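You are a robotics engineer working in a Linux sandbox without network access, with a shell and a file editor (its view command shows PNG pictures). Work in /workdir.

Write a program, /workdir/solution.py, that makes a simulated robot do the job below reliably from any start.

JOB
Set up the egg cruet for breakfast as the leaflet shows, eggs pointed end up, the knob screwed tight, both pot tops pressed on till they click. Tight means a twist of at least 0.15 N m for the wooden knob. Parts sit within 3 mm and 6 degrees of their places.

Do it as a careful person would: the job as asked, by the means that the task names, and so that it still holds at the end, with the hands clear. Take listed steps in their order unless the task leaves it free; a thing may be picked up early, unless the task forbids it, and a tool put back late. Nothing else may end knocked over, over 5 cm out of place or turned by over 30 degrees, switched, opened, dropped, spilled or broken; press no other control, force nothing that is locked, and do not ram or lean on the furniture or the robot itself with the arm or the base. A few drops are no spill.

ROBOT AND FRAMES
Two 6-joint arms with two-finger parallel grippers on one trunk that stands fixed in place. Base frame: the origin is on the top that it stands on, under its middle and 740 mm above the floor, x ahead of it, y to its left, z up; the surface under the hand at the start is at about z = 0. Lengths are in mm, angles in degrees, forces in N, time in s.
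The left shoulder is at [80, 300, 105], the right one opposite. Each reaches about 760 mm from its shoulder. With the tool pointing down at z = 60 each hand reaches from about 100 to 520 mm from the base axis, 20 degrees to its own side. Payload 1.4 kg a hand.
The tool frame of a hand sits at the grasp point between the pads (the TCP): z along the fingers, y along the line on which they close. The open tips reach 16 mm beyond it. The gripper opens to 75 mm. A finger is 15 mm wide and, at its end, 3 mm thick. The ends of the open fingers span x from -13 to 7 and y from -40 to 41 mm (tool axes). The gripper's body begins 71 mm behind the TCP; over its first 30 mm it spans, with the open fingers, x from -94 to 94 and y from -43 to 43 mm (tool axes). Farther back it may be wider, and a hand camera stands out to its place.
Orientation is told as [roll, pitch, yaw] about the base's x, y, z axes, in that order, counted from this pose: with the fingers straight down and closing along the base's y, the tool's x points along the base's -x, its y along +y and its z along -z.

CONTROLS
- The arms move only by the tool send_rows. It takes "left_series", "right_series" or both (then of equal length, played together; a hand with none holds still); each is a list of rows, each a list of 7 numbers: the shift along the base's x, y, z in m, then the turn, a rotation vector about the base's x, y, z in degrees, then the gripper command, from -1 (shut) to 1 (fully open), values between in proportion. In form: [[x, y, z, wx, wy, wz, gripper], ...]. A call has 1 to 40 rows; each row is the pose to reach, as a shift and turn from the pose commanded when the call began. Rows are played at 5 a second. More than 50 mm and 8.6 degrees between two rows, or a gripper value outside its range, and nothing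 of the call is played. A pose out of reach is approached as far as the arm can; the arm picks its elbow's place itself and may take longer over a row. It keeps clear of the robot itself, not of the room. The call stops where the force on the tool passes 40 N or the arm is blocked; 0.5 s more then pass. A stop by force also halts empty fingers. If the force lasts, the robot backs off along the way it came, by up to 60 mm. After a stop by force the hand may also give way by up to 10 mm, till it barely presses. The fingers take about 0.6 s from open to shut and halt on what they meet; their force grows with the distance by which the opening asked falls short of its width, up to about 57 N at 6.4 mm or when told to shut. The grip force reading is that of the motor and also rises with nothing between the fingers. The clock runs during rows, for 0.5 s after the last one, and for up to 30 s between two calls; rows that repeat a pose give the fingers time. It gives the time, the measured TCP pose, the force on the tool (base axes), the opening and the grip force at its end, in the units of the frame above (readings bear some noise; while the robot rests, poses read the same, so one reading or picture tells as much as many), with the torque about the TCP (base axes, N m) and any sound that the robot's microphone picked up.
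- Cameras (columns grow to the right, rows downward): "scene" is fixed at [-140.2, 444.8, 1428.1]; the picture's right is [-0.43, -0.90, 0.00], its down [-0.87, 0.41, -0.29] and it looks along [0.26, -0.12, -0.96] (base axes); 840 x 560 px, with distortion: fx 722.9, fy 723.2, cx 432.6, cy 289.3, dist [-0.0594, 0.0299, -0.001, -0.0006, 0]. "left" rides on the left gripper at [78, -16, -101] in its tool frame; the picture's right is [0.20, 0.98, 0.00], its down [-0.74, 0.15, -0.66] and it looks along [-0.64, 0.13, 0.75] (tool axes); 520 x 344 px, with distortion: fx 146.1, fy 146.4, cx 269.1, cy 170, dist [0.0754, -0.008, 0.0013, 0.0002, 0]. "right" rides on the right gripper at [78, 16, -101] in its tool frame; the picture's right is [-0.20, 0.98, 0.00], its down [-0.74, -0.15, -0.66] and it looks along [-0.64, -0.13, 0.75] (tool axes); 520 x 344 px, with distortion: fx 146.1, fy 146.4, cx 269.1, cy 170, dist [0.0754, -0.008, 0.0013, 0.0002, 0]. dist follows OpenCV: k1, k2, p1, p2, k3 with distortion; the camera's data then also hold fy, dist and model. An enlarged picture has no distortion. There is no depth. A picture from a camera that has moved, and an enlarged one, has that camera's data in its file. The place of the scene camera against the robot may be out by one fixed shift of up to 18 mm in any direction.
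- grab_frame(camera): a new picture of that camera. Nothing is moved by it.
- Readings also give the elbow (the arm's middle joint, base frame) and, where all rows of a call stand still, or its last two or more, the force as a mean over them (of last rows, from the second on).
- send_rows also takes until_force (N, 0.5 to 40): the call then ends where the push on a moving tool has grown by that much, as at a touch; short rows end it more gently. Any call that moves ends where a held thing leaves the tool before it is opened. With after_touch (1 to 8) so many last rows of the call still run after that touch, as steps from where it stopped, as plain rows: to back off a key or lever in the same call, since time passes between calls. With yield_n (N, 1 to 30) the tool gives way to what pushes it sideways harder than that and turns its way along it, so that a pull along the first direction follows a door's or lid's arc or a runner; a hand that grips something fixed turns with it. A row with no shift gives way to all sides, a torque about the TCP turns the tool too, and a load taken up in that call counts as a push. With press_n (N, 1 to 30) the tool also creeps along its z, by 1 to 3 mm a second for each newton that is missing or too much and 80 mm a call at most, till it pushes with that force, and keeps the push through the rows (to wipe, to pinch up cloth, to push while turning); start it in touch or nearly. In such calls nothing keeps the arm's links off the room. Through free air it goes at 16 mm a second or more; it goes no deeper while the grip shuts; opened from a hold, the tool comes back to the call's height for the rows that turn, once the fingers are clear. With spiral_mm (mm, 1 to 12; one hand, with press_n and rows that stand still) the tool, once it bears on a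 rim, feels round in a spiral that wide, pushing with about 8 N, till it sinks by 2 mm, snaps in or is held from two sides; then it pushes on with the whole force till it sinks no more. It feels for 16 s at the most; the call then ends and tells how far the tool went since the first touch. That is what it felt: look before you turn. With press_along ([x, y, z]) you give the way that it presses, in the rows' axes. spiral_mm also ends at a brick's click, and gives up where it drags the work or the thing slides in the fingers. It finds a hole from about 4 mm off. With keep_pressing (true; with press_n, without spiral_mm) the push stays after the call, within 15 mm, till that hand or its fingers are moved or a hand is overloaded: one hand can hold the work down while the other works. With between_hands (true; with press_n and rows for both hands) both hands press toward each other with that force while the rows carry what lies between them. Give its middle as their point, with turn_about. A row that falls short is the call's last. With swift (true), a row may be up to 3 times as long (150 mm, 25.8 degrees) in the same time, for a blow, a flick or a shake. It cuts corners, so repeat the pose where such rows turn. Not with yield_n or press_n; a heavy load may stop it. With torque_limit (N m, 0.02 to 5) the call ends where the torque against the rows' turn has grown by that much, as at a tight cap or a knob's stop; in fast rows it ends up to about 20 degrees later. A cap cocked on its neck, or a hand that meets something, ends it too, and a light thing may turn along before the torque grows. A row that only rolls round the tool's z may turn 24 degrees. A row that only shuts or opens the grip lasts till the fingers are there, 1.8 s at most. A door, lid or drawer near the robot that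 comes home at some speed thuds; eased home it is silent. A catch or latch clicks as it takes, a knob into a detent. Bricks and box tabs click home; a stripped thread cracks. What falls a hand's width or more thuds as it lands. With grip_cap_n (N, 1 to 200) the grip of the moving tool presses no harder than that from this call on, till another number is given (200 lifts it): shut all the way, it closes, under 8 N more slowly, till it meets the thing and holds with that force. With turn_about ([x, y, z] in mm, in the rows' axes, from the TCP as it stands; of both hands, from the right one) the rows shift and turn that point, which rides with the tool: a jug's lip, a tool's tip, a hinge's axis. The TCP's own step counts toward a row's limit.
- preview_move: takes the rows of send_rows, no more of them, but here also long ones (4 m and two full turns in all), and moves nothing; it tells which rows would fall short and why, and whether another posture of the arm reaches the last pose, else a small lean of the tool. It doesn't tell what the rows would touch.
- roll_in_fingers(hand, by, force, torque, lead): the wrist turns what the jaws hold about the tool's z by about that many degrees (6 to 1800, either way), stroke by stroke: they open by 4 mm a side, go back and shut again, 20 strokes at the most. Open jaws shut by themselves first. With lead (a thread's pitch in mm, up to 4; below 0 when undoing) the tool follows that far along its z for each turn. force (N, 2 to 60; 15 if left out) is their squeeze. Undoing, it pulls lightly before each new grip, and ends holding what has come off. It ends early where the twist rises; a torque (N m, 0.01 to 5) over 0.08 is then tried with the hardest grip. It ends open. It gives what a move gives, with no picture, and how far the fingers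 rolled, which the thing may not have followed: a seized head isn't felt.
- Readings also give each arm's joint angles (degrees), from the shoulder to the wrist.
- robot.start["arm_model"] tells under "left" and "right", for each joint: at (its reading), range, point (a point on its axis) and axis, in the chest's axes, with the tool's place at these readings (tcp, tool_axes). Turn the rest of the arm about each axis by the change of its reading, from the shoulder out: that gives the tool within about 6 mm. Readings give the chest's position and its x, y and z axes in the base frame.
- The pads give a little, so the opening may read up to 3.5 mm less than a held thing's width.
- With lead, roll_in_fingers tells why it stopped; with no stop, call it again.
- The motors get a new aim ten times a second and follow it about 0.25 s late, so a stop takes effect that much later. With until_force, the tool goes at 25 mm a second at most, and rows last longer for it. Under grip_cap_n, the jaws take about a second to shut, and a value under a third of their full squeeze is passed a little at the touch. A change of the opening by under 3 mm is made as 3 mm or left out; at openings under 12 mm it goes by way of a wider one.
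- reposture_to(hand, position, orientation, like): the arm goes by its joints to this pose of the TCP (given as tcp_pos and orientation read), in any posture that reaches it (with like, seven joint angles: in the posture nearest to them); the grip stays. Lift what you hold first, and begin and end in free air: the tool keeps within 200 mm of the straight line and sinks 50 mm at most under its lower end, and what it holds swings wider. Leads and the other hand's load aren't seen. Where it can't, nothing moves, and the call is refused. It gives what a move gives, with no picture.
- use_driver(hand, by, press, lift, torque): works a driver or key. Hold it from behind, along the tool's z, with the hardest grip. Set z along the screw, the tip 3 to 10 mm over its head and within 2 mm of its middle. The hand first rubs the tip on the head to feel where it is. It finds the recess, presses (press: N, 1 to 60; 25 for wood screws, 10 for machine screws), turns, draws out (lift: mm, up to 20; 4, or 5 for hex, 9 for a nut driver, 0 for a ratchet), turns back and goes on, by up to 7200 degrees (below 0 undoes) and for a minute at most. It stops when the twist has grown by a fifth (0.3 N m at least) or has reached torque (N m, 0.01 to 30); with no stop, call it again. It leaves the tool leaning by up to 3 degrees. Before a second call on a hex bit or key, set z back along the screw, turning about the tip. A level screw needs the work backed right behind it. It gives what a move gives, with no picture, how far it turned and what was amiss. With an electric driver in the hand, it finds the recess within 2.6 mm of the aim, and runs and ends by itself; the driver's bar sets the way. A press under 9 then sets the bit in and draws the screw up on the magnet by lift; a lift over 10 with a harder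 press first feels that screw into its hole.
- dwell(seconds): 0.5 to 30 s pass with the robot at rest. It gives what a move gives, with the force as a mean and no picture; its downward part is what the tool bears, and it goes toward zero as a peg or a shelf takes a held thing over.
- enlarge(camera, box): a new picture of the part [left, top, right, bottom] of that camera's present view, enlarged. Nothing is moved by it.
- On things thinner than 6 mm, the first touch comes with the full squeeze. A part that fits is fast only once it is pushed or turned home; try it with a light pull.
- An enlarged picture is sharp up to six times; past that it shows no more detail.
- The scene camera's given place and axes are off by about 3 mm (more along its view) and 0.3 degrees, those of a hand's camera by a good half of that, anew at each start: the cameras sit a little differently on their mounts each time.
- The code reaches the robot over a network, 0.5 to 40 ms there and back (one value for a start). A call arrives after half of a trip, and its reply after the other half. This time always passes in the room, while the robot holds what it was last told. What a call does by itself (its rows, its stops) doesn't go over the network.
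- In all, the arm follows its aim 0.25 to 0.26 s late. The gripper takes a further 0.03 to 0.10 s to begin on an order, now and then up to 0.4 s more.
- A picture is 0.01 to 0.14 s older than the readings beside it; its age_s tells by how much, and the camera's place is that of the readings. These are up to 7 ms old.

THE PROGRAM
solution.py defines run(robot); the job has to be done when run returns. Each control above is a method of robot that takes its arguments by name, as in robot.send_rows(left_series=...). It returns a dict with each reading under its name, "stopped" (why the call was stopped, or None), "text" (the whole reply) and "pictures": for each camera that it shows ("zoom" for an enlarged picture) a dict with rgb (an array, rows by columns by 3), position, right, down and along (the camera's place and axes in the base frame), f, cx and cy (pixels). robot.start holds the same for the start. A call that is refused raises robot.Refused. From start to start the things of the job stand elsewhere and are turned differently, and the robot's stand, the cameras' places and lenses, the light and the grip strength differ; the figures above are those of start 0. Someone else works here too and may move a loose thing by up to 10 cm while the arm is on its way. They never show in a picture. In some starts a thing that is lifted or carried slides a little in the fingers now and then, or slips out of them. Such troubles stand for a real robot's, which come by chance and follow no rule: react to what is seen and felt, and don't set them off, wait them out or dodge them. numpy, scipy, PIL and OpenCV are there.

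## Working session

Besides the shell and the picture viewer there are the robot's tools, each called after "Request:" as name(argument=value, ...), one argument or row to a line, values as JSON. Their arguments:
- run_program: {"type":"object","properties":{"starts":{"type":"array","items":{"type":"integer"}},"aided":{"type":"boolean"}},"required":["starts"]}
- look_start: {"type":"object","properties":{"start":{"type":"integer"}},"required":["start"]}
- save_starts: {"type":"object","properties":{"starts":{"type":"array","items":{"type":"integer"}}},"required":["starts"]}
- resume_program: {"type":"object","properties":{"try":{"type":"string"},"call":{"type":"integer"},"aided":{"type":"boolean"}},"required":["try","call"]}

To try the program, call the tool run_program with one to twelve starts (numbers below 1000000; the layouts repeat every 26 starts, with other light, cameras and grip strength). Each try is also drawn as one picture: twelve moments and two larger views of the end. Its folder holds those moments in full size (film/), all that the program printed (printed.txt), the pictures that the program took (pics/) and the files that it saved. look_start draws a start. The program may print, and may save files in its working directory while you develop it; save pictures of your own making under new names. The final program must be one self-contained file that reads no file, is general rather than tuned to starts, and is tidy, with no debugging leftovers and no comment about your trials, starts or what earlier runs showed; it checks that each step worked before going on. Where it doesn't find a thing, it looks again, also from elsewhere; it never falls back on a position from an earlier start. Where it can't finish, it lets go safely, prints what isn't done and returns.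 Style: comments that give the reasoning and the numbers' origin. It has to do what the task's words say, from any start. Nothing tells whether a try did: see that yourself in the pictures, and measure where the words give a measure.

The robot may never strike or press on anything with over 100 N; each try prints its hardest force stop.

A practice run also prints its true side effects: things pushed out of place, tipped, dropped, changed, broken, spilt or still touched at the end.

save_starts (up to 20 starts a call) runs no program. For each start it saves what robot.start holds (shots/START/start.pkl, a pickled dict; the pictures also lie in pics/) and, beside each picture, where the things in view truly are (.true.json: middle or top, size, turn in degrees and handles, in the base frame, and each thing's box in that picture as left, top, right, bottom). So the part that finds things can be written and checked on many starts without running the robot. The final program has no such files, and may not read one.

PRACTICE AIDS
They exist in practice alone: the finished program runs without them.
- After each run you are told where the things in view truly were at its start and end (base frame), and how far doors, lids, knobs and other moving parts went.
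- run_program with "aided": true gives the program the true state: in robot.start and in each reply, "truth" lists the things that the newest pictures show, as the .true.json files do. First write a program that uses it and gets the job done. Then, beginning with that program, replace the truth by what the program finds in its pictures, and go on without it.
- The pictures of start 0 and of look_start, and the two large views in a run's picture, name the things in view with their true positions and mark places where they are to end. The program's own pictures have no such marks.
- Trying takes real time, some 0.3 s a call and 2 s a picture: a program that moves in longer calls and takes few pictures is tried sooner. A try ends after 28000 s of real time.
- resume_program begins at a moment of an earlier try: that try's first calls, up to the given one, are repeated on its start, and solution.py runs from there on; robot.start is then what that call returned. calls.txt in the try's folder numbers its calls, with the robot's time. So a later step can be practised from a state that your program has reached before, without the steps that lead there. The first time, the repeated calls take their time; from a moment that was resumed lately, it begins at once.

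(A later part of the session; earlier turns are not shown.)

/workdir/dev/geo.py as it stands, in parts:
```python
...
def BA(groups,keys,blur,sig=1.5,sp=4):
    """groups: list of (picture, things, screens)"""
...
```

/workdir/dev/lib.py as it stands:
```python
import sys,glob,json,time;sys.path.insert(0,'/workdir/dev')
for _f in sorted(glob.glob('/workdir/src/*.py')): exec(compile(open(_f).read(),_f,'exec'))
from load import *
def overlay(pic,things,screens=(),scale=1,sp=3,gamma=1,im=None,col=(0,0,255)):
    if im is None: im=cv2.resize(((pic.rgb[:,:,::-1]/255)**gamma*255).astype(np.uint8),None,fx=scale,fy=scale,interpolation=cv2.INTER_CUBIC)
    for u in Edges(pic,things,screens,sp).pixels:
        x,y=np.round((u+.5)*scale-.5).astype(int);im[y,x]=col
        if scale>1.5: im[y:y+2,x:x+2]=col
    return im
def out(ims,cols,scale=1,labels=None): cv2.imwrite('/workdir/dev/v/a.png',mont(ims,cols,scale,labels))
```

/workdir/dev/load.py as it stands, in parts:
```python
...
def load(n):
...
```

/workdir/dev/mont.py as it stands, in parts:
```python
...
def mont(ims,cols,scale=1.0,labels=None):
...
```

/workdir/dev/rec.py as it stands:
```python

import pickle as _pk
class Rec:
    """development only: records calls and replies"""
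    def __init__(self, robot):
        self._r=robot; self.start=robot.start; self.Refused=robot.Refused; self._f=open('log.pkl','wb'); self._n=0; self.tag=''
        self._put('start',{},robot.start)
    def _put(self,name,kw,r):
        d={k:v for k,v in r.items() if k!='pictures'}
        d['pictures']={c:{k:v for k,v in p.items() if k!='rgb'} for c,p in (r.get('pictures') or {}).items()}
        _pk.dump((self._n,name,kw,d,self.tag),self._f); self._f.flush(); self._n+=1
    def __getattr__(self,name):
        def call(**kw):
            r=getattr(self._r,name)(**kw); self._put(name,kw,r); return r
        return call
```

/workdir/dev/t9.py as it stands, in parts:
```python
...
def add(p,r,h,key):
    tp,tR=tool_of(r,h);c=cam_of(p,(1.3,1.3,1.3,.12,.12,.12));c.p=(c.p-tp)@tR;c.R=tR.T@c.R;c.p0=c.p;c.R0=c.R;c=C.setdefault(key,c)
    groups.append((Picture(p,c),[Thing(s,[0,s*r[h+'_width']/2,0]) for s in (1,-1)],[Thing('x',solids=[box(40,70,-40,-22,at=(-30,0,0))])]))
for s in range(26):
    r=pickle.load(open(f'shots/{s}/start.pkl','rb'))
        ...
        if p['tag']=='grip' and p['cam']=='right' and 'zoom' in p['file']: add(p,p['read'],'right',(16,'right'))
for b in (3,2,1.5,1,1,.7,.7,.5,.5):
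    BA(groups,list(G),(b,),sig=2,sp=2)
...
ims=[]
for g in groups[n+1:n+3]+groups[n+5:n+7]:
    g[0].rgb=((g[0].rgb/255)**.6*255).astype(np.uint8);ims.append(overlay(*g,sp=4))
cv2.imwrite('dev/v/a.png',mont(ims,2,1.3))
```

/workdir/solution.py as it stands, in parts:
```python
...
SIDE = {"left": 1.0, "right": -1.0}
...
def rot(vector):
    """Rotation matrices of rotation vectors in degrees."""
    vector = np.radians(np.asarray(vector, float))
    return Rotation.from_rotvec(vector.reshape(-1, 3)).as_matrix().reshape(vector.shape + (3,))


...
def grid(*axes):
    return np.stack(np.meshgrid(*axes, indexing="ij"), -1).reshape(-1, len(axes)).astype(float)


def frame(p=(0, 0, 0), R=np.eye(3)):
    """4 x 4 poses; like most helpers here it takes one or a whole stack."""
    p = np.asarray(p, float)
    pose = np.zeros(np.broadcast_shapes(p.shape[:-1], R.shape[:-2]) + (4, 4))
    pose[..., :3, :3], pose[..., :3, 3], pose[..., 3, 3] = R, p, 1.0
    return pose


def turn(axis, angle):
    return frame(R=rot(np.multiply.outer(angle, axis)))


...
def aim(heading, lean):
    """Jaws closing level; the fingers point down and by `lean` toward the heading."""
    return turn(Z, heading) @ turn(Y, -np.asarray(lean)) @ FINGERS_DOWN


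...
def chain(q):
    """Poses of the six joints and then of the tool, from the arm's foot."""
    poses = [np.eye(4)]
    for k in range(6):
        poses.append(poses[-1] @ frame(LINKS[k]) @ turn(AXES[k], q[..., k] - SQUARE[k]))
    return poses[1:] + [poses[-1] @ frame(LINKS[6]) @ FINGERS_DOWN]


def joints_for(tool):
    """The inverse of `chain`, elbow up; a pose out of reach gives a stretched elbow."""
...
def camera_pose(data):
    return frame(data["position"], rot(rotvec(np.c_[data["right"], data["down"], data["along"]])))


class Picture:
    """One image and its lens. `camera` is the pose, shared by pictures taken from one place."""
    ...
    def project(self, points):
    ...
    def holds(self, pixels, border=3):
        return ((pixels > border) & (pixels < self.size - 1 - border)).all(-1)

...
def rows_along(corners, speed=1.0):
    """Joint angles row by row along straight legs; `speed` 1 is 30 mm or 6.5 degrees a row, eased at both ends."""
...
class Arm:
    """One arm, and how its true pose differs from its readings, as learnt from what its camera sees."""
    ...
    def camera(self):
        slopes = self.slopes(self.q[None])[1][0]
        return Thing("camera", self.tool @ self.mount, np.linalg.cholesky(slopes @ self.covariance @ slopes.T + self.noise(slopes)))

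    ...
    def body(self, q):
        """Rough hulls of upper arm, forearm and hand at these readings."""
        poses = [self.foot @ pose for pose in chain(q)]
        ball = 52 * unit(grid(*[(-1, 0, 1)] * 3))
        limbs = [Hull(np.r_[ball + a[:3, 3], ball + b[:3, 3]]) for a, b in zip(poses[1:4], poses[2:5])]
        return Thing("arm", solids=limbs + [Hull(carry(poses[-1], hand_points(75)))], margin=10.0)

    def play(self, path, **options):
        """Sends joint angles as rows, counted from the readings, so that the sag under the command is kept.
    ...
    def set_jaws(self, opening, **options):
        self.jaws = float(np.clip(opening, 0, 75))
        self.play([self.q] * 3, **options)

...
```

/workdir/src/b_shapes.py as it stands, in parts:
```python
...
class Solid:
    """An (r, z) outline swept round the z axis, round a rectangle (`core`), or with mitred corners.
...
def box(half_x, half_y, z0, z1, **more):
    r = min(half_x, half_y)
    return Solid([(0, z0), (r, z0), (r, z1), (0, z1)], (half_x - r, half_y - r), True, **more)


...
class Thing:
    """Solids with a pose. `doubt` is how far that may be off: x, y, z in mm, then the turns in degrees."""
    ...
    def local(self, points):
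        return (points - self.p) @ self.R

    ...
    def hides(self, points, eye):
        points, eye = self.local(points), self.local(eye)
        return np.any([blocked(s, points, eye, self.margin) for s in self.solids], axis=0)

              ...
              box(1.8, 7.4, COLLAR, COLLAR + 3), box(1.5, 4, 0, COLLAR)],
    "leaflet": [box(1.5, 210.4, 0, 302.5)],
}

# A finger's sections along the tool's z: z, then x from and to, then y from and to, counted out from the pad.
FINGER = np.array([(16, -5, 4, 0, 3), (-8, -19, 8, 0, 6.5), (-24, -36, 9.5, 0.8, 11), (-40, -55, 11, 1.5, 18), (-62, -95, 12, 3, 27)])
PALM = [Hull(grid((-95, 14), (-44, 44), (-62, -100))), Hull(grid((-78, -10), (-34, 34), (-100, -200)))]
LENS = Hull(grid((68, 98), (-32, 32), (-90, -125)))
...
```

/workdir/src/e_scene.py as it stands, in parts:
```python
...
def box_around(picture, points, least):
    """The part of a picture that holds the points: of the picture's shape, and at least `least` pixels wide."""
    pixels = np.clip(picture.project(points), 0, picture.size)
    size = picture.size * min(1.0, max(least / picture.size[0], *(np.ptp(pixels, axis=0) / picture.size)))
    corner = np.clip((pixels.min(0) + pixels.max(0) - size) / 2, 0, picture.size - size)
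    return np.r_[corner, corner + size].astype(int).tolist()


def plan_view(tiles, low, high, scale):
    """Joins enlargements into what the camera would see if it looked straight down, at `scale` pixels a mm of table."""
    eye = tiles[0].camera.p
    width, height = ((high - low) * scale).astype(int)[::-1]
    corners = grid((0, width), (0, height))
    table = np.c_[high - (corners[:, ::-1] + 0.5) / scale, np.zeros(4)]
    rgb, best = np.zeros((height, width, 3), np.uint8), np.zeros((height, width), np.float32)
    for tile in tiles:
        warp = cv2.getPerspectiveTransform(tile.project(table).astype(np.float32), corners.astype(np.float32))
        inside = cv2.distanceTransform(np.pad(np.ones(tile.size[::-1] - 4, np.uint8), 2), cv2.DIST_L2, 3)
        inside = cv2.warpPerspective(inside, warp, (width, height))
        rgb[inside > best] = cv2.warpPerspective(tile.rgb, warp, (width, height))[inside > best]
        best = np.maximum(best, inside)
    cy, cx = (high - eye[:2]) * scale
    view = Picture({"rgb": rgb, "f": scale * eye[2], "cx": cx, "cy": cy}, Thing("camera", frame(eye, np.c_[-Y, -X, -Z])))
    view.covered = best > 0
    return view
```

View /workdir/dev/v/a.png

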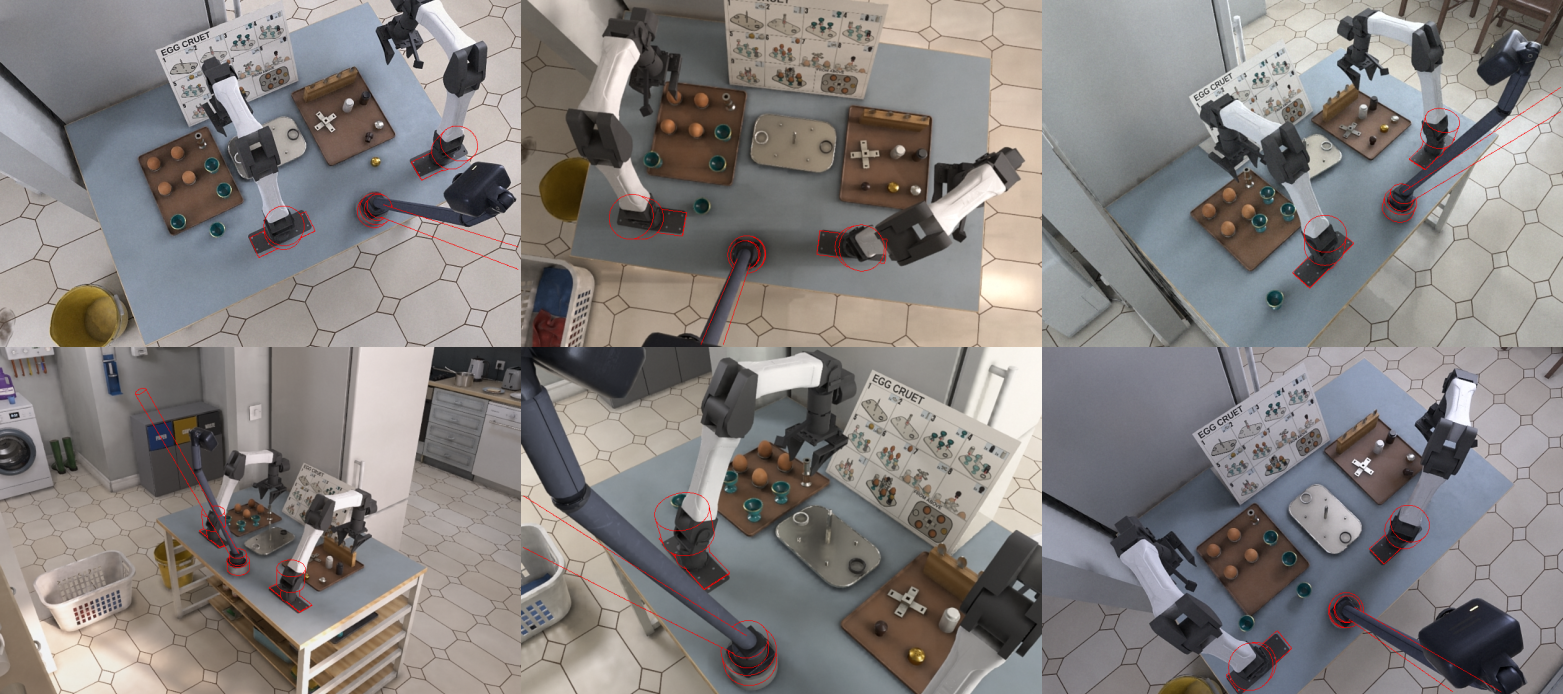

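```bash
cd /workdir; python3 - <<'E'
s=open('src/e_scene.py').read();s=s[:s.index('def plan_view')]
s+='''def tiles_over(picture, cells):
    """Boxes to enlarge, so that each of these table cells shows whole in one at about 1.2 pixels a mm."""
    scale = picture.f[0] / np.median(picture.camera.local(cells)[:, 2])
    size = picture.size * np.clip(scale / 1.2, 1 / 6, 1)
    corners = grid(*[np.linspace(0, 1, 21)] * 2) * (picture.size - size)
    pixels = np.clip(picture.project(cells[:, None] + grid((-40, 40), (-40, 40), (-15, 35))), 0, picture.size)
    shows = ((pixels.min(1) >= corners[:, None] - 1) & (pixels.max(1) <= corners[:, None] + size + 1)).all(-1)
    while shows.sum(1).max() > 2:
        best = np.argmax(shows @ (1 / np.sqrt(shows.sum(0) + 1)))
        yield np.r_[corners[best], corners[best] + size].astype(int).tolist()
        shows[:, shows[best]] = False


'''
open('src/e_scene.py','w').write(s)
s=open('src/b_shapes.py').read()
s=s.replace('''    "leaflet": [box(1.5, 210.4, 0, 302.5)],
''','''    "leaflet": [box(1.5, 210.4, 0, 302.5)],
    "stand": [Solid([(0, 0), (55, 0), (55, 45), (42, 45), (42, 90), (0, 90)]), box(55, 70, 470, 690, at=(-110, 0, 0)),
              Solid([(0, 0), (22, 0), (22, 430), (0, 430)], at=(0, 0, 70), axes=rot(-19 * Y))]
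    + [box(35, 100, 0, 3, at=(60, y, 0)) for y in (300, -300)]
    + [Solid([(0, 0), (38, 0), (38, 70), (50, 70), (50, 145), (0, 145)], at=(60, y, 0)) for y in (300, -300)],
''')
open('src/b_shapes.py','w').write(s)
E
cat > dev/e6.py <<'E'

def run(robot):
    robot=Rec(robot)
    arms=[Arm(robot,h) for h in SIDE]
    cam=Thing('camera',camera_pose(robot.start['pictures']['scene']));sc=Picture(robot.start['pictures']['scene'],cam)
    cells=grid(range(0,501,25),range(-650,701,25),15);stand=Thing('stand',margin=5)
    cells=cells[sc.holds(sc.project(cells))&~stand.hides(cells,cam.p)]
    def posture(a,swing,r,z,head=0,lean=25): return joints_for(turn(Z,swing*SIDE[a.hand])@frame((r,0,z))@aim(head,lean))
    for a in arms:
        p=chain(a.q)[-1][:3,3];a.play(rows_along([a.q,posture(a,a.q[0]*SIDE[a.hand],norm(p[:2]),200)]))
    for k in range(3):
        for a in arms:
            C=[posture(a,s,r,220) for s in range(-15,146,20) for r in (250,330)]
            hid=[(a.body(q).hides(cells,cam.p)*(1+2*(cells[:,0]>180))).sum() for q in C];a.park=C[int(np.argmin(hid))]
            a.play(rows_along([a.q,a.park]))
        seen=~np.any([a.body(a.q).hides(cells,cam.p) for a in arms],axis=0)
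        if seen.sum()<8: break
        robot.tag='tiles%d'%k;robot.grab_frame(camera='scene')
        for b in tiles_over(sc,cells[seen]): robot.enlarge(camera='scene',box=b)
        cells=cells[~seen]
        if len(cells)<8: break
    for a in arms:
        robot.tag='cal'
        for k,P in enumerate([(-10,260,215,0,20),(-25,280,205,50,35),(10,330,205,-50,35)]):
            a.play(rows_along([a.q,posture(a,*P)]));robot.grab_frame(camera=a.hand)
            if k==0:
                robot.tag='fing'
                for w in (75,45,15):
                    a.set_jaws(w);pic=Picture(robot.start['pictures'][a.hand],Thing('camera',a.mount))
                    robot.enlarge(camera=a.hand,box=box_around(pic,grid((-10,8),(-50,50),(20,-15)),90))
                robot.tag='cal'
        robot.tag='sweep'
        for sw in (-45,0,45,90):
            a.play(rows_along([a.q,posture(a,sw,200,190,0,12)]));robot.grab_frame(camera=a.hand)
            for b in ([70,0,290,146],[230,0,450,146]): robot.enlarge(camera=a.hand,box=b)
E
cat src/*.py dev/rec.py dev/e6.py > solution.py
```

```text
(no output)
```

Request:
run_program(
  starts=[0,1,4,5,6,7,8,10,14,16,17,20],
  aided=true,
)

```text
start 0: the program ran to its end; ended at 88 s after 81 calls; force stops 0; side effects: none; picture: runs/011_start0/film.png
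truly, at the start (base frame, mm): cruet base middle [337.0, 216.0, 63.0], turned -90.0 degrees; column middle [440.0, 412.0, 45.0], turned -89.0 degrees; teal egg cup middle [217.0, 580.0, 27.0], turned 98.0 degrees; boiled egg middle [342.0, 580.0, 32.0], turned -89.0 degrees; teal egg cup middle [143.0, 479.0, 23.0], turned 40.0 degrees; boiled egg middle [343.0, 495.0, 32.0], turned -89.0 degrees; teal egg cup middle [250.0, 408.0, 27.0], turned -89.0 degrees; boiled egg middle [437.0, 582.0, 32.0], turned -89.0 degrees; teal egg cup middle [345.0, 410.0, 27.0], turned -89.0 degrees; boiled egg middle [438.0, 497.0, 32.0], turned -89.0 degrees; salt pot middle [350.0, -98.0, 31.0], turned -90.0 degrees; pepper pot middle [350.0, -164.0, 31.0], turned -90.0 degrees; spoon gallery middle [335.0, -5.0, 13.0], turned -78.0 degrees; egg spoon middle [440.0, 2.0, 61.0], turned -90.0 degrees; egg spoon middle [440.0, -48.0, 61.0], turned -90.0 degrees; egg spoon middle [440.0, -98.0, 61.0], turned -90.0 degrees
truly, at the end (base frame, mm): cruet base middle [337.0, 216.0, 63.0], turned -90.0 degrees; column middle [440.0, 412.0, 45.0], turned -89.0 degrees; teal egg cup middle [217.0, 580.0, 27.0], turned 98.0 degrees; boiled egg middle [342.0, 580.0, 32.0], turned -89.0 degrees; teal egg cup middle [143.0, 479.0, 23.0], turned 40.0 degrees; boiled egg middle [343.0, 495.0, 32.0], turned -89.0 degrees; teal egg cup middle [250.0, 408.0, 27.0], turned -89.0 degrees; boiled egg middle [437.0, 582.0, 32.0], turned -89.0 degrees; teal egg cup middle [345.0, 410.0, 27.0], turned -89.0 degrees; boiled egg middle [438.0, 497.0, 32.0], turned -89.0 degrees; salt pot middle [350.0, -98.0, 31.0], turned -90.0 degrees; pepper pot middle [350.0, -164.0, 31.0], turned -90.0 degrees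; spoon gallery middle [335.0, -5.0, 13.0], turned -78.0 degrees; egg spoon middle [440.0, 2.0, 61.0], turned -90.0 degrees; egg spoon middle [440.0, -48.0, 61.0], turned -90.0 degrees; egg spoon middle [440.0, -98.0, 61.0], turned -90.0 degrees

start 1: the program ran to its end; ended at 102 s after 82 calls; force stops 0; side effects: none; picture: runs/011_start1/film.png
truly, at the start (base frame, mm): cruet base middle [368.0, 221.0, 63.0], turned -93.0 degrees; column middle [430.0, 422.0, 45.0], turned -90.0 degrees; teal egg cup middle [122.0, 578.0, 23.0], turned 81.0 degrees; boiled egg middle [335.0, 592.0, 32.0], turned -90.0 degrees; teal egg cup middle [131.0, 501.0, 23.0], turned 70.0 degrees; boiled egg middle [335.0, 507.0, 32.0], turned -90.0 degrees; teal egg cup middle [240.0, 422.0, 27.0], turned -90.0 degrees; boiled egg middle [430.0, 592.0, 32.0], turned -90.0 degrees; teal egg cup middle [335.0, 422.0, 27.0], turned -90.0 degrees; boiled egg middle [430.0, 507.0, 32.0], turned -90.0 degrees; salt pot middle [350.0, -98.0, 31.0], turned -90.0 degrees; pepper pot middle [350.0, -164.0, 31.0], turned -90.0 degrees; spoon gallery middle [335.0, -5.0, 13.0], turned -78.0 degrees; egg spoon middle [440.0, 2.0, 61.0], turned -90.0 degrees; egg spoon middle [440.0, -48.0, 61.0], turned -90.0 degrees; egg spoon middle [440.0, -98.0, 61.0], turned -90.0 degrees
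truly, at the end (base frame, mm): cruet base middle [368.0, 221.0, 63.0], turned -93.0 degrees; column middle [430.0, 422.0, 45.0], turned -90.0 degrees; teal egg cup middle [122.0, 578.0, 23.0], turned 81.0 degrees; boiled egg middle [335.0, 592.0, 32.0], turned -90.0 degrees; teal egg cup middle [131.0, 501.0, 23.0], turned 70.0 degrees; boiled egg middle [335.0, 507.0, 32.0], turned -90.0 degrees; teal egg cup middle [240.0, 422.0, 27.0], turned -90.0 degrees; boiled egg middle [430.0, 592.0, 32.0], turned -90.0 degrees; teal egg cup middle [335.0, 422.0, 27.0], turned -90.0 degrees; boiled egg middle [430.0, 507.0, 32.0], turned -90.0 degrees; salt pot middle [350.0, -98.0, 31.0], turned -90.0 degrees; pepper pot middle [350.0, -164.0, 31.0], turned -90.0 degrees; spoon gallery middle [335.0, -5.0, 13.0], turned -78.0 degrees; egg spoon middle [440.0, 2.0, 61.0], turned -90.0 degrees; egg spoon middle [440.0, -48.0, 61.0], turned -90.0 degrees; egg spoon middle [440.0, -98.0, 61.0], turned -90.0 degrees

start 4: the program ran to its end; ended at 94 s after 83 calls; force stops 0; side effects: none; picture: runs/011_start4/film.png
truly, at the start (base frame, mm): cruet base middle [258.0, -142.0, 63.0], turned 173.0 degrees; column middle [430.0, 22.0, 45.0], turned -90.0 degrees; teal egg cup middle [129.0, 182.0, 23.0], turned 131.0 degrees; boiled egg middle [335.0, 192.0, 32.0], turned -90.0 degrees; teal egg cup middle [123.0, 89.0, 23.0], turned -17.0 degrees; boiled egg middle [335.0, 107.0, 32.0], turned -90.0 degrees; teal egg cup middle [240.0, 22.0, 27.0], turned -90.0 degrees; boiled egg middle [430.0, 192.0, 32.0], turned -90.0 degrees; teal egg cup middle [335.0, 22.0, 27.0], turned -90.0 degrees; boiled egg middle [430.0, 107.0, 32.0], turned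 -90.0 degrees; salt pot middle [350.0, -498.0, 31.0], turned -90.0 degrees; pepper pot middle [350.0, -564.0, 31.0], turned -90.0 degrees; spoon gallery middle [335.0, -405.0, 13.0], turned -78.0 degrees; egg spoon middle [440.0, -398.0, 61.0], turned -90.0 degrees; egg spoon middle [440.0, -448.0, 61.0], turned -90.0 degrees; egg spoon middle [440.0, -498.0, 61.0], turned -90.0 degrees
truly, at the end (base frame, mm): cruet base middle [258.0, -142.0, 63.0], turned 173.0 degrees; column middle [430.0, 22.0, 45.0], turned -90.0 degrees; teal egg cup middle [129.0, 182.0, 23.0], turned 131.0 degrees; boiled egg middle [335.0, 192.0, 32.0], turned -90.0 degrees; teal egg cup middle [123.0, 89.0, 23.0], turned -17.0 degrees; boiled egg middle [335.0, 107.0, 32.0], turned -90.0 degrees; teal egg cup middle [240.0, 22.0, 27.0], turned -90.0 degrees; boiled egg middle [430.0, 192.0, 32.0], turned -90.0 degrees; teal egg cup middle [335.0, 22.0, 27.0], turned -90.0 degrees; boiled egg middle [430.0, 107.0, 32.0], turned -90.0 degrees; salt pot middle [350.0, -498.0, 31.0], turned -90.0 degrees; pepper pot middle [350.0, -564.0, 31.0], turned -90.0 degrees; spoon gallery middle [335.0, -405.0, 13.0], turned -78.0 degrees; egg spoon middle [440.0, -398.0, 61.0], turned -90.0 degrees; egg spoon middle [440.0, -448.0, 61.0], turned -90.0 degrees; egg spoon middle [440.0, -498.0, 61.0], turned -90.0 degrees

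start 5: the program ran to its end; ended at 84 s after 79 calls; force stops 0; side effects: none; picture: runs/011_start5/film.png
truly, at the start (base frame, mm): cruet base middle [363.0, 68.0, 63.0], turned 80.0 degrees; column middle [430.0, 272.0, 45.0], turned -90.0 degrees; teal egg cup middle [62.0, 501.0, 23.0], turned 51.0 degrees; boiled egg middle [335.0, 442.0, 32.0], turned -90.0 degrees; teal egg cup middle [275.0, 362.0, 27.0], turned 88.0 degrees; boiled egg middle [335.0, 357.0, 32.0], turned -90.0 degrees; teal egg cup middle [240.0, 272.0, 27.0], turned -90.0 degrees; boiled egg middle [430.0, 442.0, 32.0], turned -90.0 degrees; teal egg cup middle [335.0, 272.0, 27.0], turned -90.0 degrees; boiled egg middle [430.0, 357.0, 32.0], turned -90.0 degrees; salt pot middle [355.0, -249.0, 31.0], turned -90.0 degrees; pepper pot middle [355.0, -315.0, 31.0], turned -90.0 degrees; spoon gallery middle [340.0, -156.0, 13.0], turned -78.0 degrees; egg spoon middle [445.0, -149.0, 61.0], turned -90.0 degrees; egg spoon middle [445.0, -199.0, 61.0], turned -90.0 degrees; egg spoon middle [445.0, -249.0, 61.0], turned -90.0 degrees
truly, at the end (base frame, mm): cruet base middle [363.0, 68.0, 63.0], turned 80.0 degrees; column middle [430.0, 272.0, 45.0], turned -90.0 degrees; teal egg cup middle [62.0, 501.0, 23.0], turned 51.0 degrees; boiled egg middle [335.0, 442.0, 32.0], turned -90.0 degrees; boiled egg middle [335.0, 357.0, 32.0], turned -90.0 degrees; boiled egg middle [430.0, 442.0, 32.0], turned -90.0 degrees; teal egg cup middle [335.0, 272.0, 27.0], turned -90.0 degrees; boiled egg middle [430.0, 357.0, 32.0], turned -90.0 degrees; salt pot middle [355.0, -249.0, 31.0], turned -90.0 degrees; pepper pot middle [355.0, -315.0, 31.0], turned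 -90.0 degrees; spoon gallery middle [340.0, -156.0, 13.0], turned -78.0 degrees; egg spoon middle [445.0, -149.0, 61.0], turned -90.0 degrees; egg spoon middle [445.0, -199.0, 61.0], turned -90.0 degrees; egg spoon middle [445.0, -249.0, 61.0], turned -90.0 degrees; egg spoon middle [445.0, -299.0, 61.0], turned -90.0 degrees; silver pot top middle [250.0, -316.0, 14.0], turned -90.0 degrees

start 6: the program ran to its end; ended at 95 s after 82 calls; force stops 0; side effects: none; picture: runs/011_start6/film.png
truly, at the start (base frame, mm): cruet base middle [266.0, 90.0, 63.0], turned 6.0 degrees; column middle [406.0, 271.0, 45.0], turned -90.0 degrees; boiled egg middle [312.0, 441.0, 32.0], turned -90.0 degrees; teal egg cup middle [187.0, 362.0, 27.0], turned 103.0 degrees; boiled egg middle [312.0, 356.0, 32.0], turned -90.0 degrees; teal egg cup middle [216.0, 272.0, 27.0], turned -90.0 degrees; boiled egg middle [407.0, 441.0, 32.0], turned -90.0 degrees; teal egg cup middle [311.0, 271.0, 27.0], turned -90.0 degrees; boiled egg middle [407.0, 356.0, 32.0], turned -90.0 degrees; salt pot middle [350.0, -248.0, 31.0], turned -90.0 degrees; pepper pot middle [350.0, -314.0, 31.0], turned -90.0 degrees; spoon gallery middle [335.0, -155.0, 13.0], turned -78.0 degrees; egg spoon middle [440.0, -148.0, 61.0], turned -90.0 degrees; egg spoon middle [440.0, -198.0, 61.0], turned -90.0 degrees; egg spoon middle [440.0, -248.0, 61.0], turned -90.0 degrees; egg spoon middle [440.0, -298.0, 61.0], turned -90.0 degrees
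truly, at the end (base frame, mm): cruet base middle [266.0, 90.0, 63.0], turned 6.0 degrees; column middle [406.0, 271.0, 45.0], turned -90.0 degrees; teal egg cup middle [217.0, 442.0, 27.0], turned -90.0 degrees; boiled egg middle [312.0, 441.0, 32.0], turned -90.0 degrees; teal egg cup middle [187.0, 362.0, 27.0], turned 103.0 degrees; boiled egg middle [312.0, 356.0, 32.0], turned -90.0 degrees; teal egg cup middle [216.0, 272.0, 27.0], turned -90.0 degrees; boiled egg middle [407.0, 441.0, 32.0], turned -90.0 degrees; teal egg cup middle [311.0, 271.0, 27.0], turned -90.0 degrees; boiled egg middle [407.0, 356.0, 32.0], turned -90.0 degrees; spoon gallery middle [335.0, -155.0, 13.0], turned -78.0 degrees; silver pot top middle [245.0, -314.0, 14.0], turned -90.0 degrees; gold pot top middle [206.0, -245.0, 14.0], turned -121.0 degrees; wooden knob middle [235.0, -163.0, 22.0], turned -90.0 degrees; egg cup tray middle [312.0, 356.0, 8.0], turned -90.0 degrees; bubbler dome middle [245.0, -438.0, -205.0], turned -90.0 degrees

start 7: the program ran to its end; ended at 89 s after 77 calls; force stops 0; side effects: none; picture: runs/011_start7/film.png
truly, at the start (base frame, mm): cruet base middle [370.0, 119.0, 63.0], turned -105.0 degrees; column middle [430.0, 322.0, 45.0], turned -90.0 degrees; teal egg cup middle [128.0, 453.0, 23.0], turned 111.0 degrees; boiled egg middle [335.0, 492.0, 32.0], turned -90.0 degrees; teal egg cup middle [267.0, 398.0, 27.0], turned -177.0 degrees; boiled egg middle [335.0, 407.0, 32.0], turned -90.0 degrees; teal egg cup middle [240.0, 322.0, 27.0], turned -90.0 degrees; boiled egg middle [430.0, 492.0, 32.0], turned -90.0 degrees; teal egg cup middle [335.0, 322.0, 27.0], turned -90.0 degrees; boiled egg middle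 [430.0, 407.0, 32.0], turned -90.0 degrees; salt pot middle [350.0, -198.0, 31.0], turned -90.0 degrees; pepper pot middle [350.0, -264.0, 31.0], turned -90.0 degrees; spoon gallery middle [335.0, -105.0, 13.0], turned -78.0 degrees; egg spoon middle [440.0, -98.0, 61.0], turned -90.0 degrees; egg spoon middle [440.0, -148.0, 61.0], turned -90.0 degrees; egg spoon middle [440.0, -198.0, 61.0], turned -90.0 degrees
truly, at the end (base frame, mm): cruet base middle [370.0, 119.0, 63.0], turned -105.0 degrees; column middle [430.0, 322.0, 45.0], turned -90.0 degrees; teal egg cup middle [128.0, 453.0, 23.0], turned 111.0 degrees; boiled egg middle [335.0, 492.0, 32.0], turned -90.0 degrees; teal egg cup middle [267.0, 398.0, 27.0], turned -177.0 degrees; boiled egg middle [335.0, 407.0, 32.0], turned -90.0 degrees; teal egg cup middle [240.0, 322.0, 27.0], turned -90.0 degrees; boiled egg middle [430.0, 492.0, 32.0], turned -90.0 degrees; teal egg cup middle [335.0, 322.0, 27.0], turned -90.0 degrees; boiled egg middle [430.0, 407.0, 32.0], turned -90.0 degrees; salt pot middle [350.0, -198.0, 31.0], turned -90.0 degrees; pepper pot middle [350.0, -264.0, 31.0], turned -90.0 degrees; spoon gallery middle [335.0, -105.0, 13.0], turned -78.0 degrees; egg spoon middle [440.0, -98.0, 61.0], turned -90.0 degrees; egg spoon middle [440.0, -148.0, 61.0], turned -90.0 degrees; egg spoon middle [440.0, -198.0, 61.0], turned -90.0 degrees

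start 8: the program ran to its end; ended at 85 s after 75 calls; force stops 0; side effects: none; picture: runs/011_start8/film.png
truly, at the start (base frame, mm): cruet base middle [343.0, 218.0, 63.0], turned -88.0 degrees; column middle [430.0, 422.0, 45.0], turned -90.0 degrees; teal egg cup middle [21.0, 531.0, 23.0], turned -19.0 degrees; boiled egg middle [335.0, 592.0, 32.0], turned -90.0 degrees; teal egg cup middle [103.0, 457.0, 23.0], turned -173.0 degrees; boiled egg middle [335.0, 507.0, 32.0], turned -90.0 degrees; teal egg cup middle [240.0, 422.0, 27.0], turned -90.0 degrees; boiled egg middle [430.0, 592.0, 32.0], turned -90.0 degrees; teal egg cup middle [335.0, 422.0, 27.0], turned -90.0 degrees; boiled egg middle [430.0, 507.0, 32.0], turned -90.0 degrees; salt pot middle [350.0, -98.0, 31.0], turned -90.0 degrees; pepper pot middle [350.0, -164.0, 31.0], turned -90.0 degrees; spoon gallery middle [335.0, -5.0, 13.0], turned -78.0 degrees; egg spoon middle [440.0, 2.0, 61.0], turned -90.0 degrees; egg spoon middle [440.0, -48.0, 61.0], turned -90.0 degrees; egg spoon middle [440.0, -98.0, 61.0], turned -90.0 degrees
truly, at the end (base frame, mm): cruet base middle [343.0, 218.0, 63.0], turned -88.0 degrees; column middle [430.0, 422.0, 45.0], turned -90.0 degrees; teal egg cup middle [21.0, 531.0, 23.0], turned -19.0 degrees; boiled egg middle [335.0, 592.0, 32.0], turned -90.0 degrees; teal egg cup middle [103.0, 457.0, 23.0], turned -173.0 degrees; boiled egg middle [335.0, 507.0, 32.0], turned -90.0 degrees; teal egg cup middle [240.0, 422.0, 27.0], turned -90.0 degrees; boiled egg middle [430.0, 592.0, 32.0], turned -90.0 degrees; teal egg cup middle [335.0, 422.0, 27.0], turned -90.0 degrees; boiled egg middle [430.0, 507.0, 32.0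], turned -90.0 degrees; egg spoon middle [440.0, 2.0, 61.0], turned -90.0 degrees; egg spoon middle [440.0, -48.0, 61.0], turned -90.0 degrees; egg spoon middle [440.0, -98.0, 61.0], turned -90.0 degrees; egg spoon middle [440.0, -148.0, 61.0], turned -90.0 degrees; silver pot top middle [245.0, -164.0, 14.0], turned -90.0 degrees; egg cup tray middle [335.0, 507.0, 8.0], turned -90.0 degrees

start 10: the program ran to its end; ended at 87 s after 78 calls; force stops 0; side effects: none; picture: runs/011_start10/film.png
truly, at the start (base frame, mm): cruet base middle [335.0, 119.0, 63.0], turned -97.0 degrees; column middle [430.0, 322.0, 45.0], turned -90.0 degrees; teal egg cup middle [63.0, 538.0, 23.0], turned 171.0 degrees; boiled egg middle [335.0, 492.0, 32.0], turned -90.0 degrees; teal egg cup middle [261.0, 488.0, 27.0], turned -49.0 degrees; boiled egg middle [335.0, 407.0, 32.0], turned -90.0 degrees; boiled egg middle [430.0, 492.0, 32.0], turned -90.0 degrees; teal egg cup middle [335.0, 322.0, 27.0], turned -90.0 degrees; boiled egg middle [430.0, 407.0, 32.0], turned -90.0 degrees; salt pot middle [350.0, -198.0, 31.0], turned -90.0 degrees; pepper pot middle [350.0, -264.0, 31.0], turned -90.0 degrees; spoon gallery middle [335.0, -105.0, 13.0], turned -78.0 degrees; egg spoon middle [440.0, -98.0, 61.0], turned -90.0 degrees; egg spoon middle [440.0, -148.0, 61.0], turned -90.0 degrees; egg spoon middle [440.0, -198.0, 61.0], turned -90.0 degrees; egg spoon middle [440.0, -248.0, 61.0], turned -90.0 degrees
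truly, at the end (base frame, mm): cruet base middle [335.0, 119.0, 63.0], turned -97.0 degrees; column middle [430.0, 322.0, 45.0], turned -90.0 degrees; teal egg cup middle [63.0, 538.0, 23.0], turned 171.0 degrees; boiled egg middle [335.0, 492.0, 32.0], turned -90.0 degrees; teal egg cup middle [261.0, 488.0, 27.0], turned -49.0 degrees; boiled egg middle [335.0, 407.0, 32.0], turned -90.0 degrees; teal egg cup middle [240.0, 322.0, 27.0], turned -90.0 degrees; boiled egg middle [430.0, 492.0, 32.0], turned -90.0 degrees; teal egg cup middle [335.0, 322.0, 27.0], turned -90.0 degrees; boiled egg middle [430.0, 407.0, 32.0], turned -90.0 degrees; salt pot middle [350.0, -198.0, 31.0], turned -90.0 degrees; pepper pot middle [350.0, -264.0, 31.0], turned -90.0 degrees; spoon gallery middle [335.0, -105.0, 13.0], turned -78.0 degrees; egg spoon middle [440.0, -98.0, 61.0], turned -90.0 degrees; egg spoon middle [440.0, -148.0, 61.0], turned -90.0 degrees; egg spoon middle [440.0, -198.0, 61.0], turned -90.0 degrees

start 14: the program ran to its end; ended at 88 s after 81 calls; force stops 0; side effects: none; picture: runs/011_start14/film.png
truly, at the start (base frame, mm): cruet base middle [328.0, 221.0, 63.0], turned -86.0 degrees; column middle [443.0, 416.0, 45.0], turned -91.0 degrees; teal egg cup middle [253.0, 660.0, 23.0], turned -41.0 degrees; boiled egg middle [352.0, 588.0, 32.0], turned -91.0 degrees; teal egg cup middle [115.0, 477.0, 23.0], turned 168.0 degrees; boiled egg middle [350.0, 503.0, 32.0], turned -91.0 degrees; teal egg cup middle [253.0, 419.0, 27.0], turned -91.0 degrees; boiled egg middle [447.0, 586.0, 32.0], turned -91.0 degrees; teal egg cup middle [348.0, 418.0, 27.0], turned -91.0 degrees; boiled egg middle [445.0, 501.0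, 32.0], turned -91.0 degrees; salt pot middle [350.0, -98.0, 31.0], turned -90.0 degrees; pepper pot middle [350.0, -164.0, 31.0], turned -90.0 degrees; spoon gallery middle [335.0, -5.0, 13.0], turned -78.0 degrees; egg spoon middle [440.0, 2.0, 61.0], turned -90.0 degrees; egg spoon middle [440.0, -48.0, 61.0], turned -90.0 degrees; egg spoon middle [440.0, -98.0, 61.0], turned -90.0 degrees
truly, at the end (base frame, mm): cruet base middle [328.0, 221.0, 63.0], turned -86.0 degrees; column middle [443.0, 416.0, 45.0], turned -91.0 degrees; teal egg cup middle [253.0, 660.0, 23.0], turned -41.0 degrees; boiled egg middle [352.0, 588.0, 32.0], turned -91.0 degrees; teal egg cup middle [115.0, 477.0, 23.0], turned 168.0 degrees; boiled egg middle [350.0, 503.0, 32.0], turned -91.0 degrees; teal egg cup middle [253.0, 419.0, 27.0], turned -91.0 degrees; boiled egg middle [447.0, 586.0, 32.0], turned -91.0 degrees; teal egg cup middle [348.0, 418.0, 27.0], turned -91.0 degrees; boiled egg middle [445.0, 501.0, 32.0], turned -91.0 degrees; salt pot middle [350.0, -98.0, 31.0], turned -90.0 degrees; pepper pot middle [350.0, -164.0, 31.0], turned -90.0 degrees; spoon gallery middle [335.0, -5.0, 13.0], turned -78.0 degrees; egg spoon middle [440.0, 2.0, 61.0], turned -90.0 degrees; egg spoon middle [440.0, -48.0, 61.0], turned -90.0 degrees; egg spoon middle [440.0, -98.0, 61.0], turned -90.0 degrees

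start 16: the program ran to its end; ended at 87 s after 80 calls; force stops 0; side effects: none; picture: runs/011_start16/film.png
truly, at the start (base frame, mm): cruet base middle [332.0, 21.0, 63.0], turned -87.0 degrees; column middle [433.0, 232.0, 45.0], turned -87.0 degrees; teal egg cup middle [234.0, 405.0, 27.0], turned 40.0 degrees; boiled egg middle [329.0, 396.0, 32.0], turned -87.0 degrees; teal egg cup middle [238.0, 321.0, 27.0], turned 4.0 degrees; boiled egg middle [334.0, 311.0, 32.0], turned -87.0 degrees; teal egg cup middle [244.0, 221.0, 27.0], turned -87.0 degrees; boiled egg middle [424.0, 401.0, 32.0], turned -87.0 degrees; teal egg cup middle [338.0, 226.0, 27.0], turned -87.0 degrees; boiled egg middle [428.0, 317.0, 32.0], turned -87.0 degrees; salt pot middle [350.0, -298.0, 31.0], turned -90.0 degrees; pepper pot middle [350.0, -364.0, 31.0], turned -90.0 degrees; spoon gallery middle [335.0, -205.0, 13.0], turned -78.0 degrees; egg spoon middle [440.0, -198.0, 61.0], turned -90.0 degrees; egg spoon middle [440.0, -248.0, 61.0], turned -90.0 degrees; egg spoon middle [440.0, -298.0, 61.0], turned -90.0 degrees
truly, at the end (base frame, mm): cruet base middle [332.0, 21.0, 63.0], turned -87.0 degrees; column middle [433.0, 232.0, 45.0], turned -87.0 degrees; teal egg cup middle [234.0, 405.0, 27.0], turned 40.0 degrees; boiled egg middle [329.0, 396.0, 32.0], turned -87.0 degrees; teal egg cup middle [238.0, 321.0, 27.0], turned 4.0 degrees; boiled egg middle [334.0, 311.0, 32.0], turned -87.0 degrees; teal egg cup middle [244.0, 221.0, 27.0], turned -87.0 degrees; boiled egg middle [424.0, 401.0, 32.0], turned -87.0 degrees; teal egg cup middle [338.0, 226.0, 27.0], turned -87.0 degrees; boiled egg middle [428.0, 317.0, 32.0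], turned -87.0 degrees; salt pot middle [350.0, -298.0, 31.0], turned -90.0 degrees; pepper pot middle [350.0, -364.0, 31.0], turned -90.0 degrees; spoon gallery middle [335.0, -205.0, 13.0], turned -78.0 degrees; egg spoon middle [440.0, -198.0, 61.0], turned -90.0 degrees; egg spoon middle [440.0, -248.0, 61.0], turned -90.0 degrees; egg spoon middle [440.0, -298.0, 61.0], turned -90.0 degrees

start 17: the program ran to its end; ended at 74 s after 69 calls; force stops 0; side effects: none; picture: runs/011_start17/film.png
truly, at the start (base frame, mm): cruet base middle [327.0, 125.0, 63.0], turned -91.0 degrees; column middle [442.0, 325.0, 45.0], turned -87.0 degrees; teal egg cup middle [126.0, 456.0, 23.0], turned -51.0 degrees; boiled egg middle [339.0, 491.0, 32.0], turned -87.0 degrees; teal egg cup middle [271.0, 445.0, 27.0], turned 79.0 degrees; boiled egg middle [343.0, 406.0, 32.0], turned -87.0 degrees; teal egg cup middle [252.0, 316.0, 27.0], turned -87.0 degrees; boiled egg middle [434.0, 495.0, 32.0], turned -87.0 degrees; teal egg cup middle [347.0, 321.0, 27.0], turned -87.0 degrees; boiled egg middle [438.0, 410.0, 32.0], turned -87.0 degrees; salt pot middle [357.0, -200.0, 31.0], turned -89.0 degrees; pepper pot middle [358.0, -266.0, 31.0], turned -89.0 degrees; spoon gallery middle [340.0, -107.0, 13.0], turned -77.0 degrees; egg spoon middle [445.0, -99.0, 61.0], turned -89.0 degrees; egg spoon middle [446.0, -149.0, 61.0], turned -89.0 degrees; egg spoon middle [447.0, -199.0, 61.0], turned -89.0 degrees
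truly, at the end (base frame, mm): cruet base middle [327.0, 125.0, 63.0], turned -91.0 degrees; column middle [442.0, 325.0, 45.0], turned -87.0 degrees; teal egg cup middle [126.0, 456.0, 23.0], turned -51.0 degrees; boiled egg middle [339.0, 491.0, 32.0], turned -87.0 degrees; teal egg cup middle [271.0, 445.0, 27.0], turned 79.0 degrees; boiled egg middle [343.0, 406.0, 32.0], turned -87.0 degrees; teal egg cup middle [252.0, 316.0, 27.0], turned -87.0 degrees; boiled egg middle [434.0, 495.0, 32.0], turned -87.0 degrees; teal egg cup middle [347.0, 321.0, 27.0], turned -87.0 degrees; boiled egg middle [438.0, 410.0, 32.0], turned -87.0 degrees; spoon gallery middle [340.0, -107.0, 13.0], turned -77.0 degrees; egg spoon middle [445.0, -99.0, 61.0], turned -89.0 degrees; egg spoon middle [446.0, -149.0, 61.0], turned -89.0 degrees; egg spoon middle [447.0, -199.0, 61.0], turned -89.0 degrees; egg spoon middle [447.0, -249.0, 61.0], turned -89.0 degrees; silver pot top middle [253.0, -268.0, 14.0], turned -89.0 degrees

start 20: the program ran to its end; ended at 84 s after 79 calls; force stops 0; side effects: none; picture: runs/011_start20/film.png
truly, at the start (base frame, mm): cruet base middle [276.0, -167.0, 63.0], turned -178.0 degrees; column middle [430.0, 22.0, 45.0], turned -90.0 degrees; teal egg cup middle [172.0, 248.0, 23.0], turned 76.0 degrees; boiled egg middle [335.0, 192.0, 32.0], turned -90.0 degrees; teal egg cup middle [134.0, 51.0, 23.0], turned -79.0 degrees; boiled egg middle [335.0, 107.0, 32.0], turned -90.0 degrees; teal egg cup middle [240.0, 22.0, 27.0], turned -90.0 degrees; boiled egg middle [430.0, 192.0, 32.0], turned -90.0 degrees; teal egg cup middle [335.0, 22.0, 27.0], turned -90.0 degrees; boiled egg middle [430.0, 107.0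, 32.0], turned -90.0 degrees; salt pot middle [350.0, -498.0, 31.0], turned -90.0 degrees; pepper pot middle [350.0, -564.0, 31.0], turned -90.0 degrees; spoon gallery middle [335.0, -405.0, 13.0], turned -78.0 degrees; egg spoon middle [440.0, -398.0, 61.0], turned -90.0 degrees; egg spoon middle [440.0, -448.0, 61.0], turned -90.0 degrees; egg spoon middle [440.0, -498.0, 61.0], turned -90.0 degrees
truly, at the end (base frame, mm): cruet base middle [276.0, -167.0, 63.0], turned -178.0 degrees; column middle [430.0, 22.0, 45.0], turned -90.0 degrees; teal egg cup middle [172.0, 248.0, 23.0], turned 76.0 degrees; boiled egg middle [335.0, 192.0, 32.0], turned -90.0 degrees; teal egg cup middle [134.0, 51.0, 23.0], turned -79.0 degrees; boiled egg middle [335.0, 107.0, 32.0], turned -90.0 degrees; teal egg cup middle [240.0, 22.0, 27.0], turned -90.0 degrees; boiled egg middle [430.0, 192.0, 32.0], turned -90.0 degrees; teal egg cup middle [335.0, 22.0, 27.0], turned -90.0 degrees; boiled egg middle [430.0, 107.0, 32.0], turned -90.0 degrees; salt pot middle [350.0, -498.0, 31.0], turned -90.0 degrees; pepper pot middle [350.0, -564.0, 31.0], turned -90.0 degrees; spoon gallery middle [335.0, -405.0, 13.0], turned -78.0 degrees; egg spoon middle [440.0, -398.0, 61.0], turned -90.0 degrees; egg spoon middle [440.0, -448.0, 61.0], turned -90.0 degrees; egg spoon middle [440.0, -498.0, 61.0], turned -90.0 degrees
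```

```bash
cd /workdir; python3 - <<'E'
s=open('dev/t9.py').read()
i=s.index('for s in range(26)');j=s.index('for b in (3,')
s=s[:i]+'''for st in (0,1,4,5,6,7,8,10,14,16,17,20):
    L,P=load('11_%d'%st)
    for k,p in P.items():
        if p['tag']=='fing':
            add(p,p['read'],p['cam'],(st,p['cam']))
            if st==0: print(p['read'][p['cam']+'_width'],p['f'])
n=0
'''+s[j:]
s=s.replace("for b in (3,2,1.5,1,1,.7,.7,.5,.5)","for b in (8,6,4,3,2,1.5,1,1,.7,.7)").replace("groups[n+1:n+3]+groups[n+5:n+7]","groups[:6]").replace("sp=2)","sp=4)").replace("mont(ims,2,1.3)","mont([i[90:250] for i in ims],3,1.1)")
open('dev/t9.py','w').write(s+'print(D.T)')
E
rm -f dev/v/a.png; python3 dev/t9.py
```

```text
75.0 592.6
45.0 592.6
15.0 592.6
75.0 588.5
45.0 588.5
15.0 588.5
8 0.83
6 0.875
4 0.875
3 0.864
2 0.84
1.5 0.817
1 0.789
1 0.79
0.7 0.764
0.7 0.765
{'z': np.float64(14.46), 'r0': 1.39, 'r1': 4.47, 'w0': 5.35, 'w1': 26.53, 'x0': np.float64(1.21), 'x1': np.float64(-20.18), 'y0': -0.06, 'y1': 1.14}
[-0.03  0.23  1.56] [ 0.03 -0.25 -1.56] [1.69 0.86 2.33] [-1.2  -0.81 -1.41] [-0.09  1.33  3.24]
[[-4.03 -0.7   0.48  0.71 -1.43  1.87 -0.13  0.93  0.04 -0.14  3.28  2.31  1.89  1.12  1.77 -2.15 -2.82 -1.12 -0.09 -1.2  -0.25  0.66  0.96 -1.97]
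 [ 0.43 -0.5  -1.22 -1.41  0.92  0.47  0.63 -0.23  1.1   0.08 -0.28 -0.78 -0.27  0.1  -1.75 -1.01  0.98  0.59  1.33 -0.81  1.27 -0.21 -0.35  0.74]
 [ 5.32 -2.15  0.3  -4.05  3.3  -3.11  1.36 -1.41  1.48 -1.4  -1.95 -1.71  0.75 -3.2  -1.03  0.67  3.54 -0.61  3.24 -1.41  2.32 -1.18  0.03  0.88]]
```

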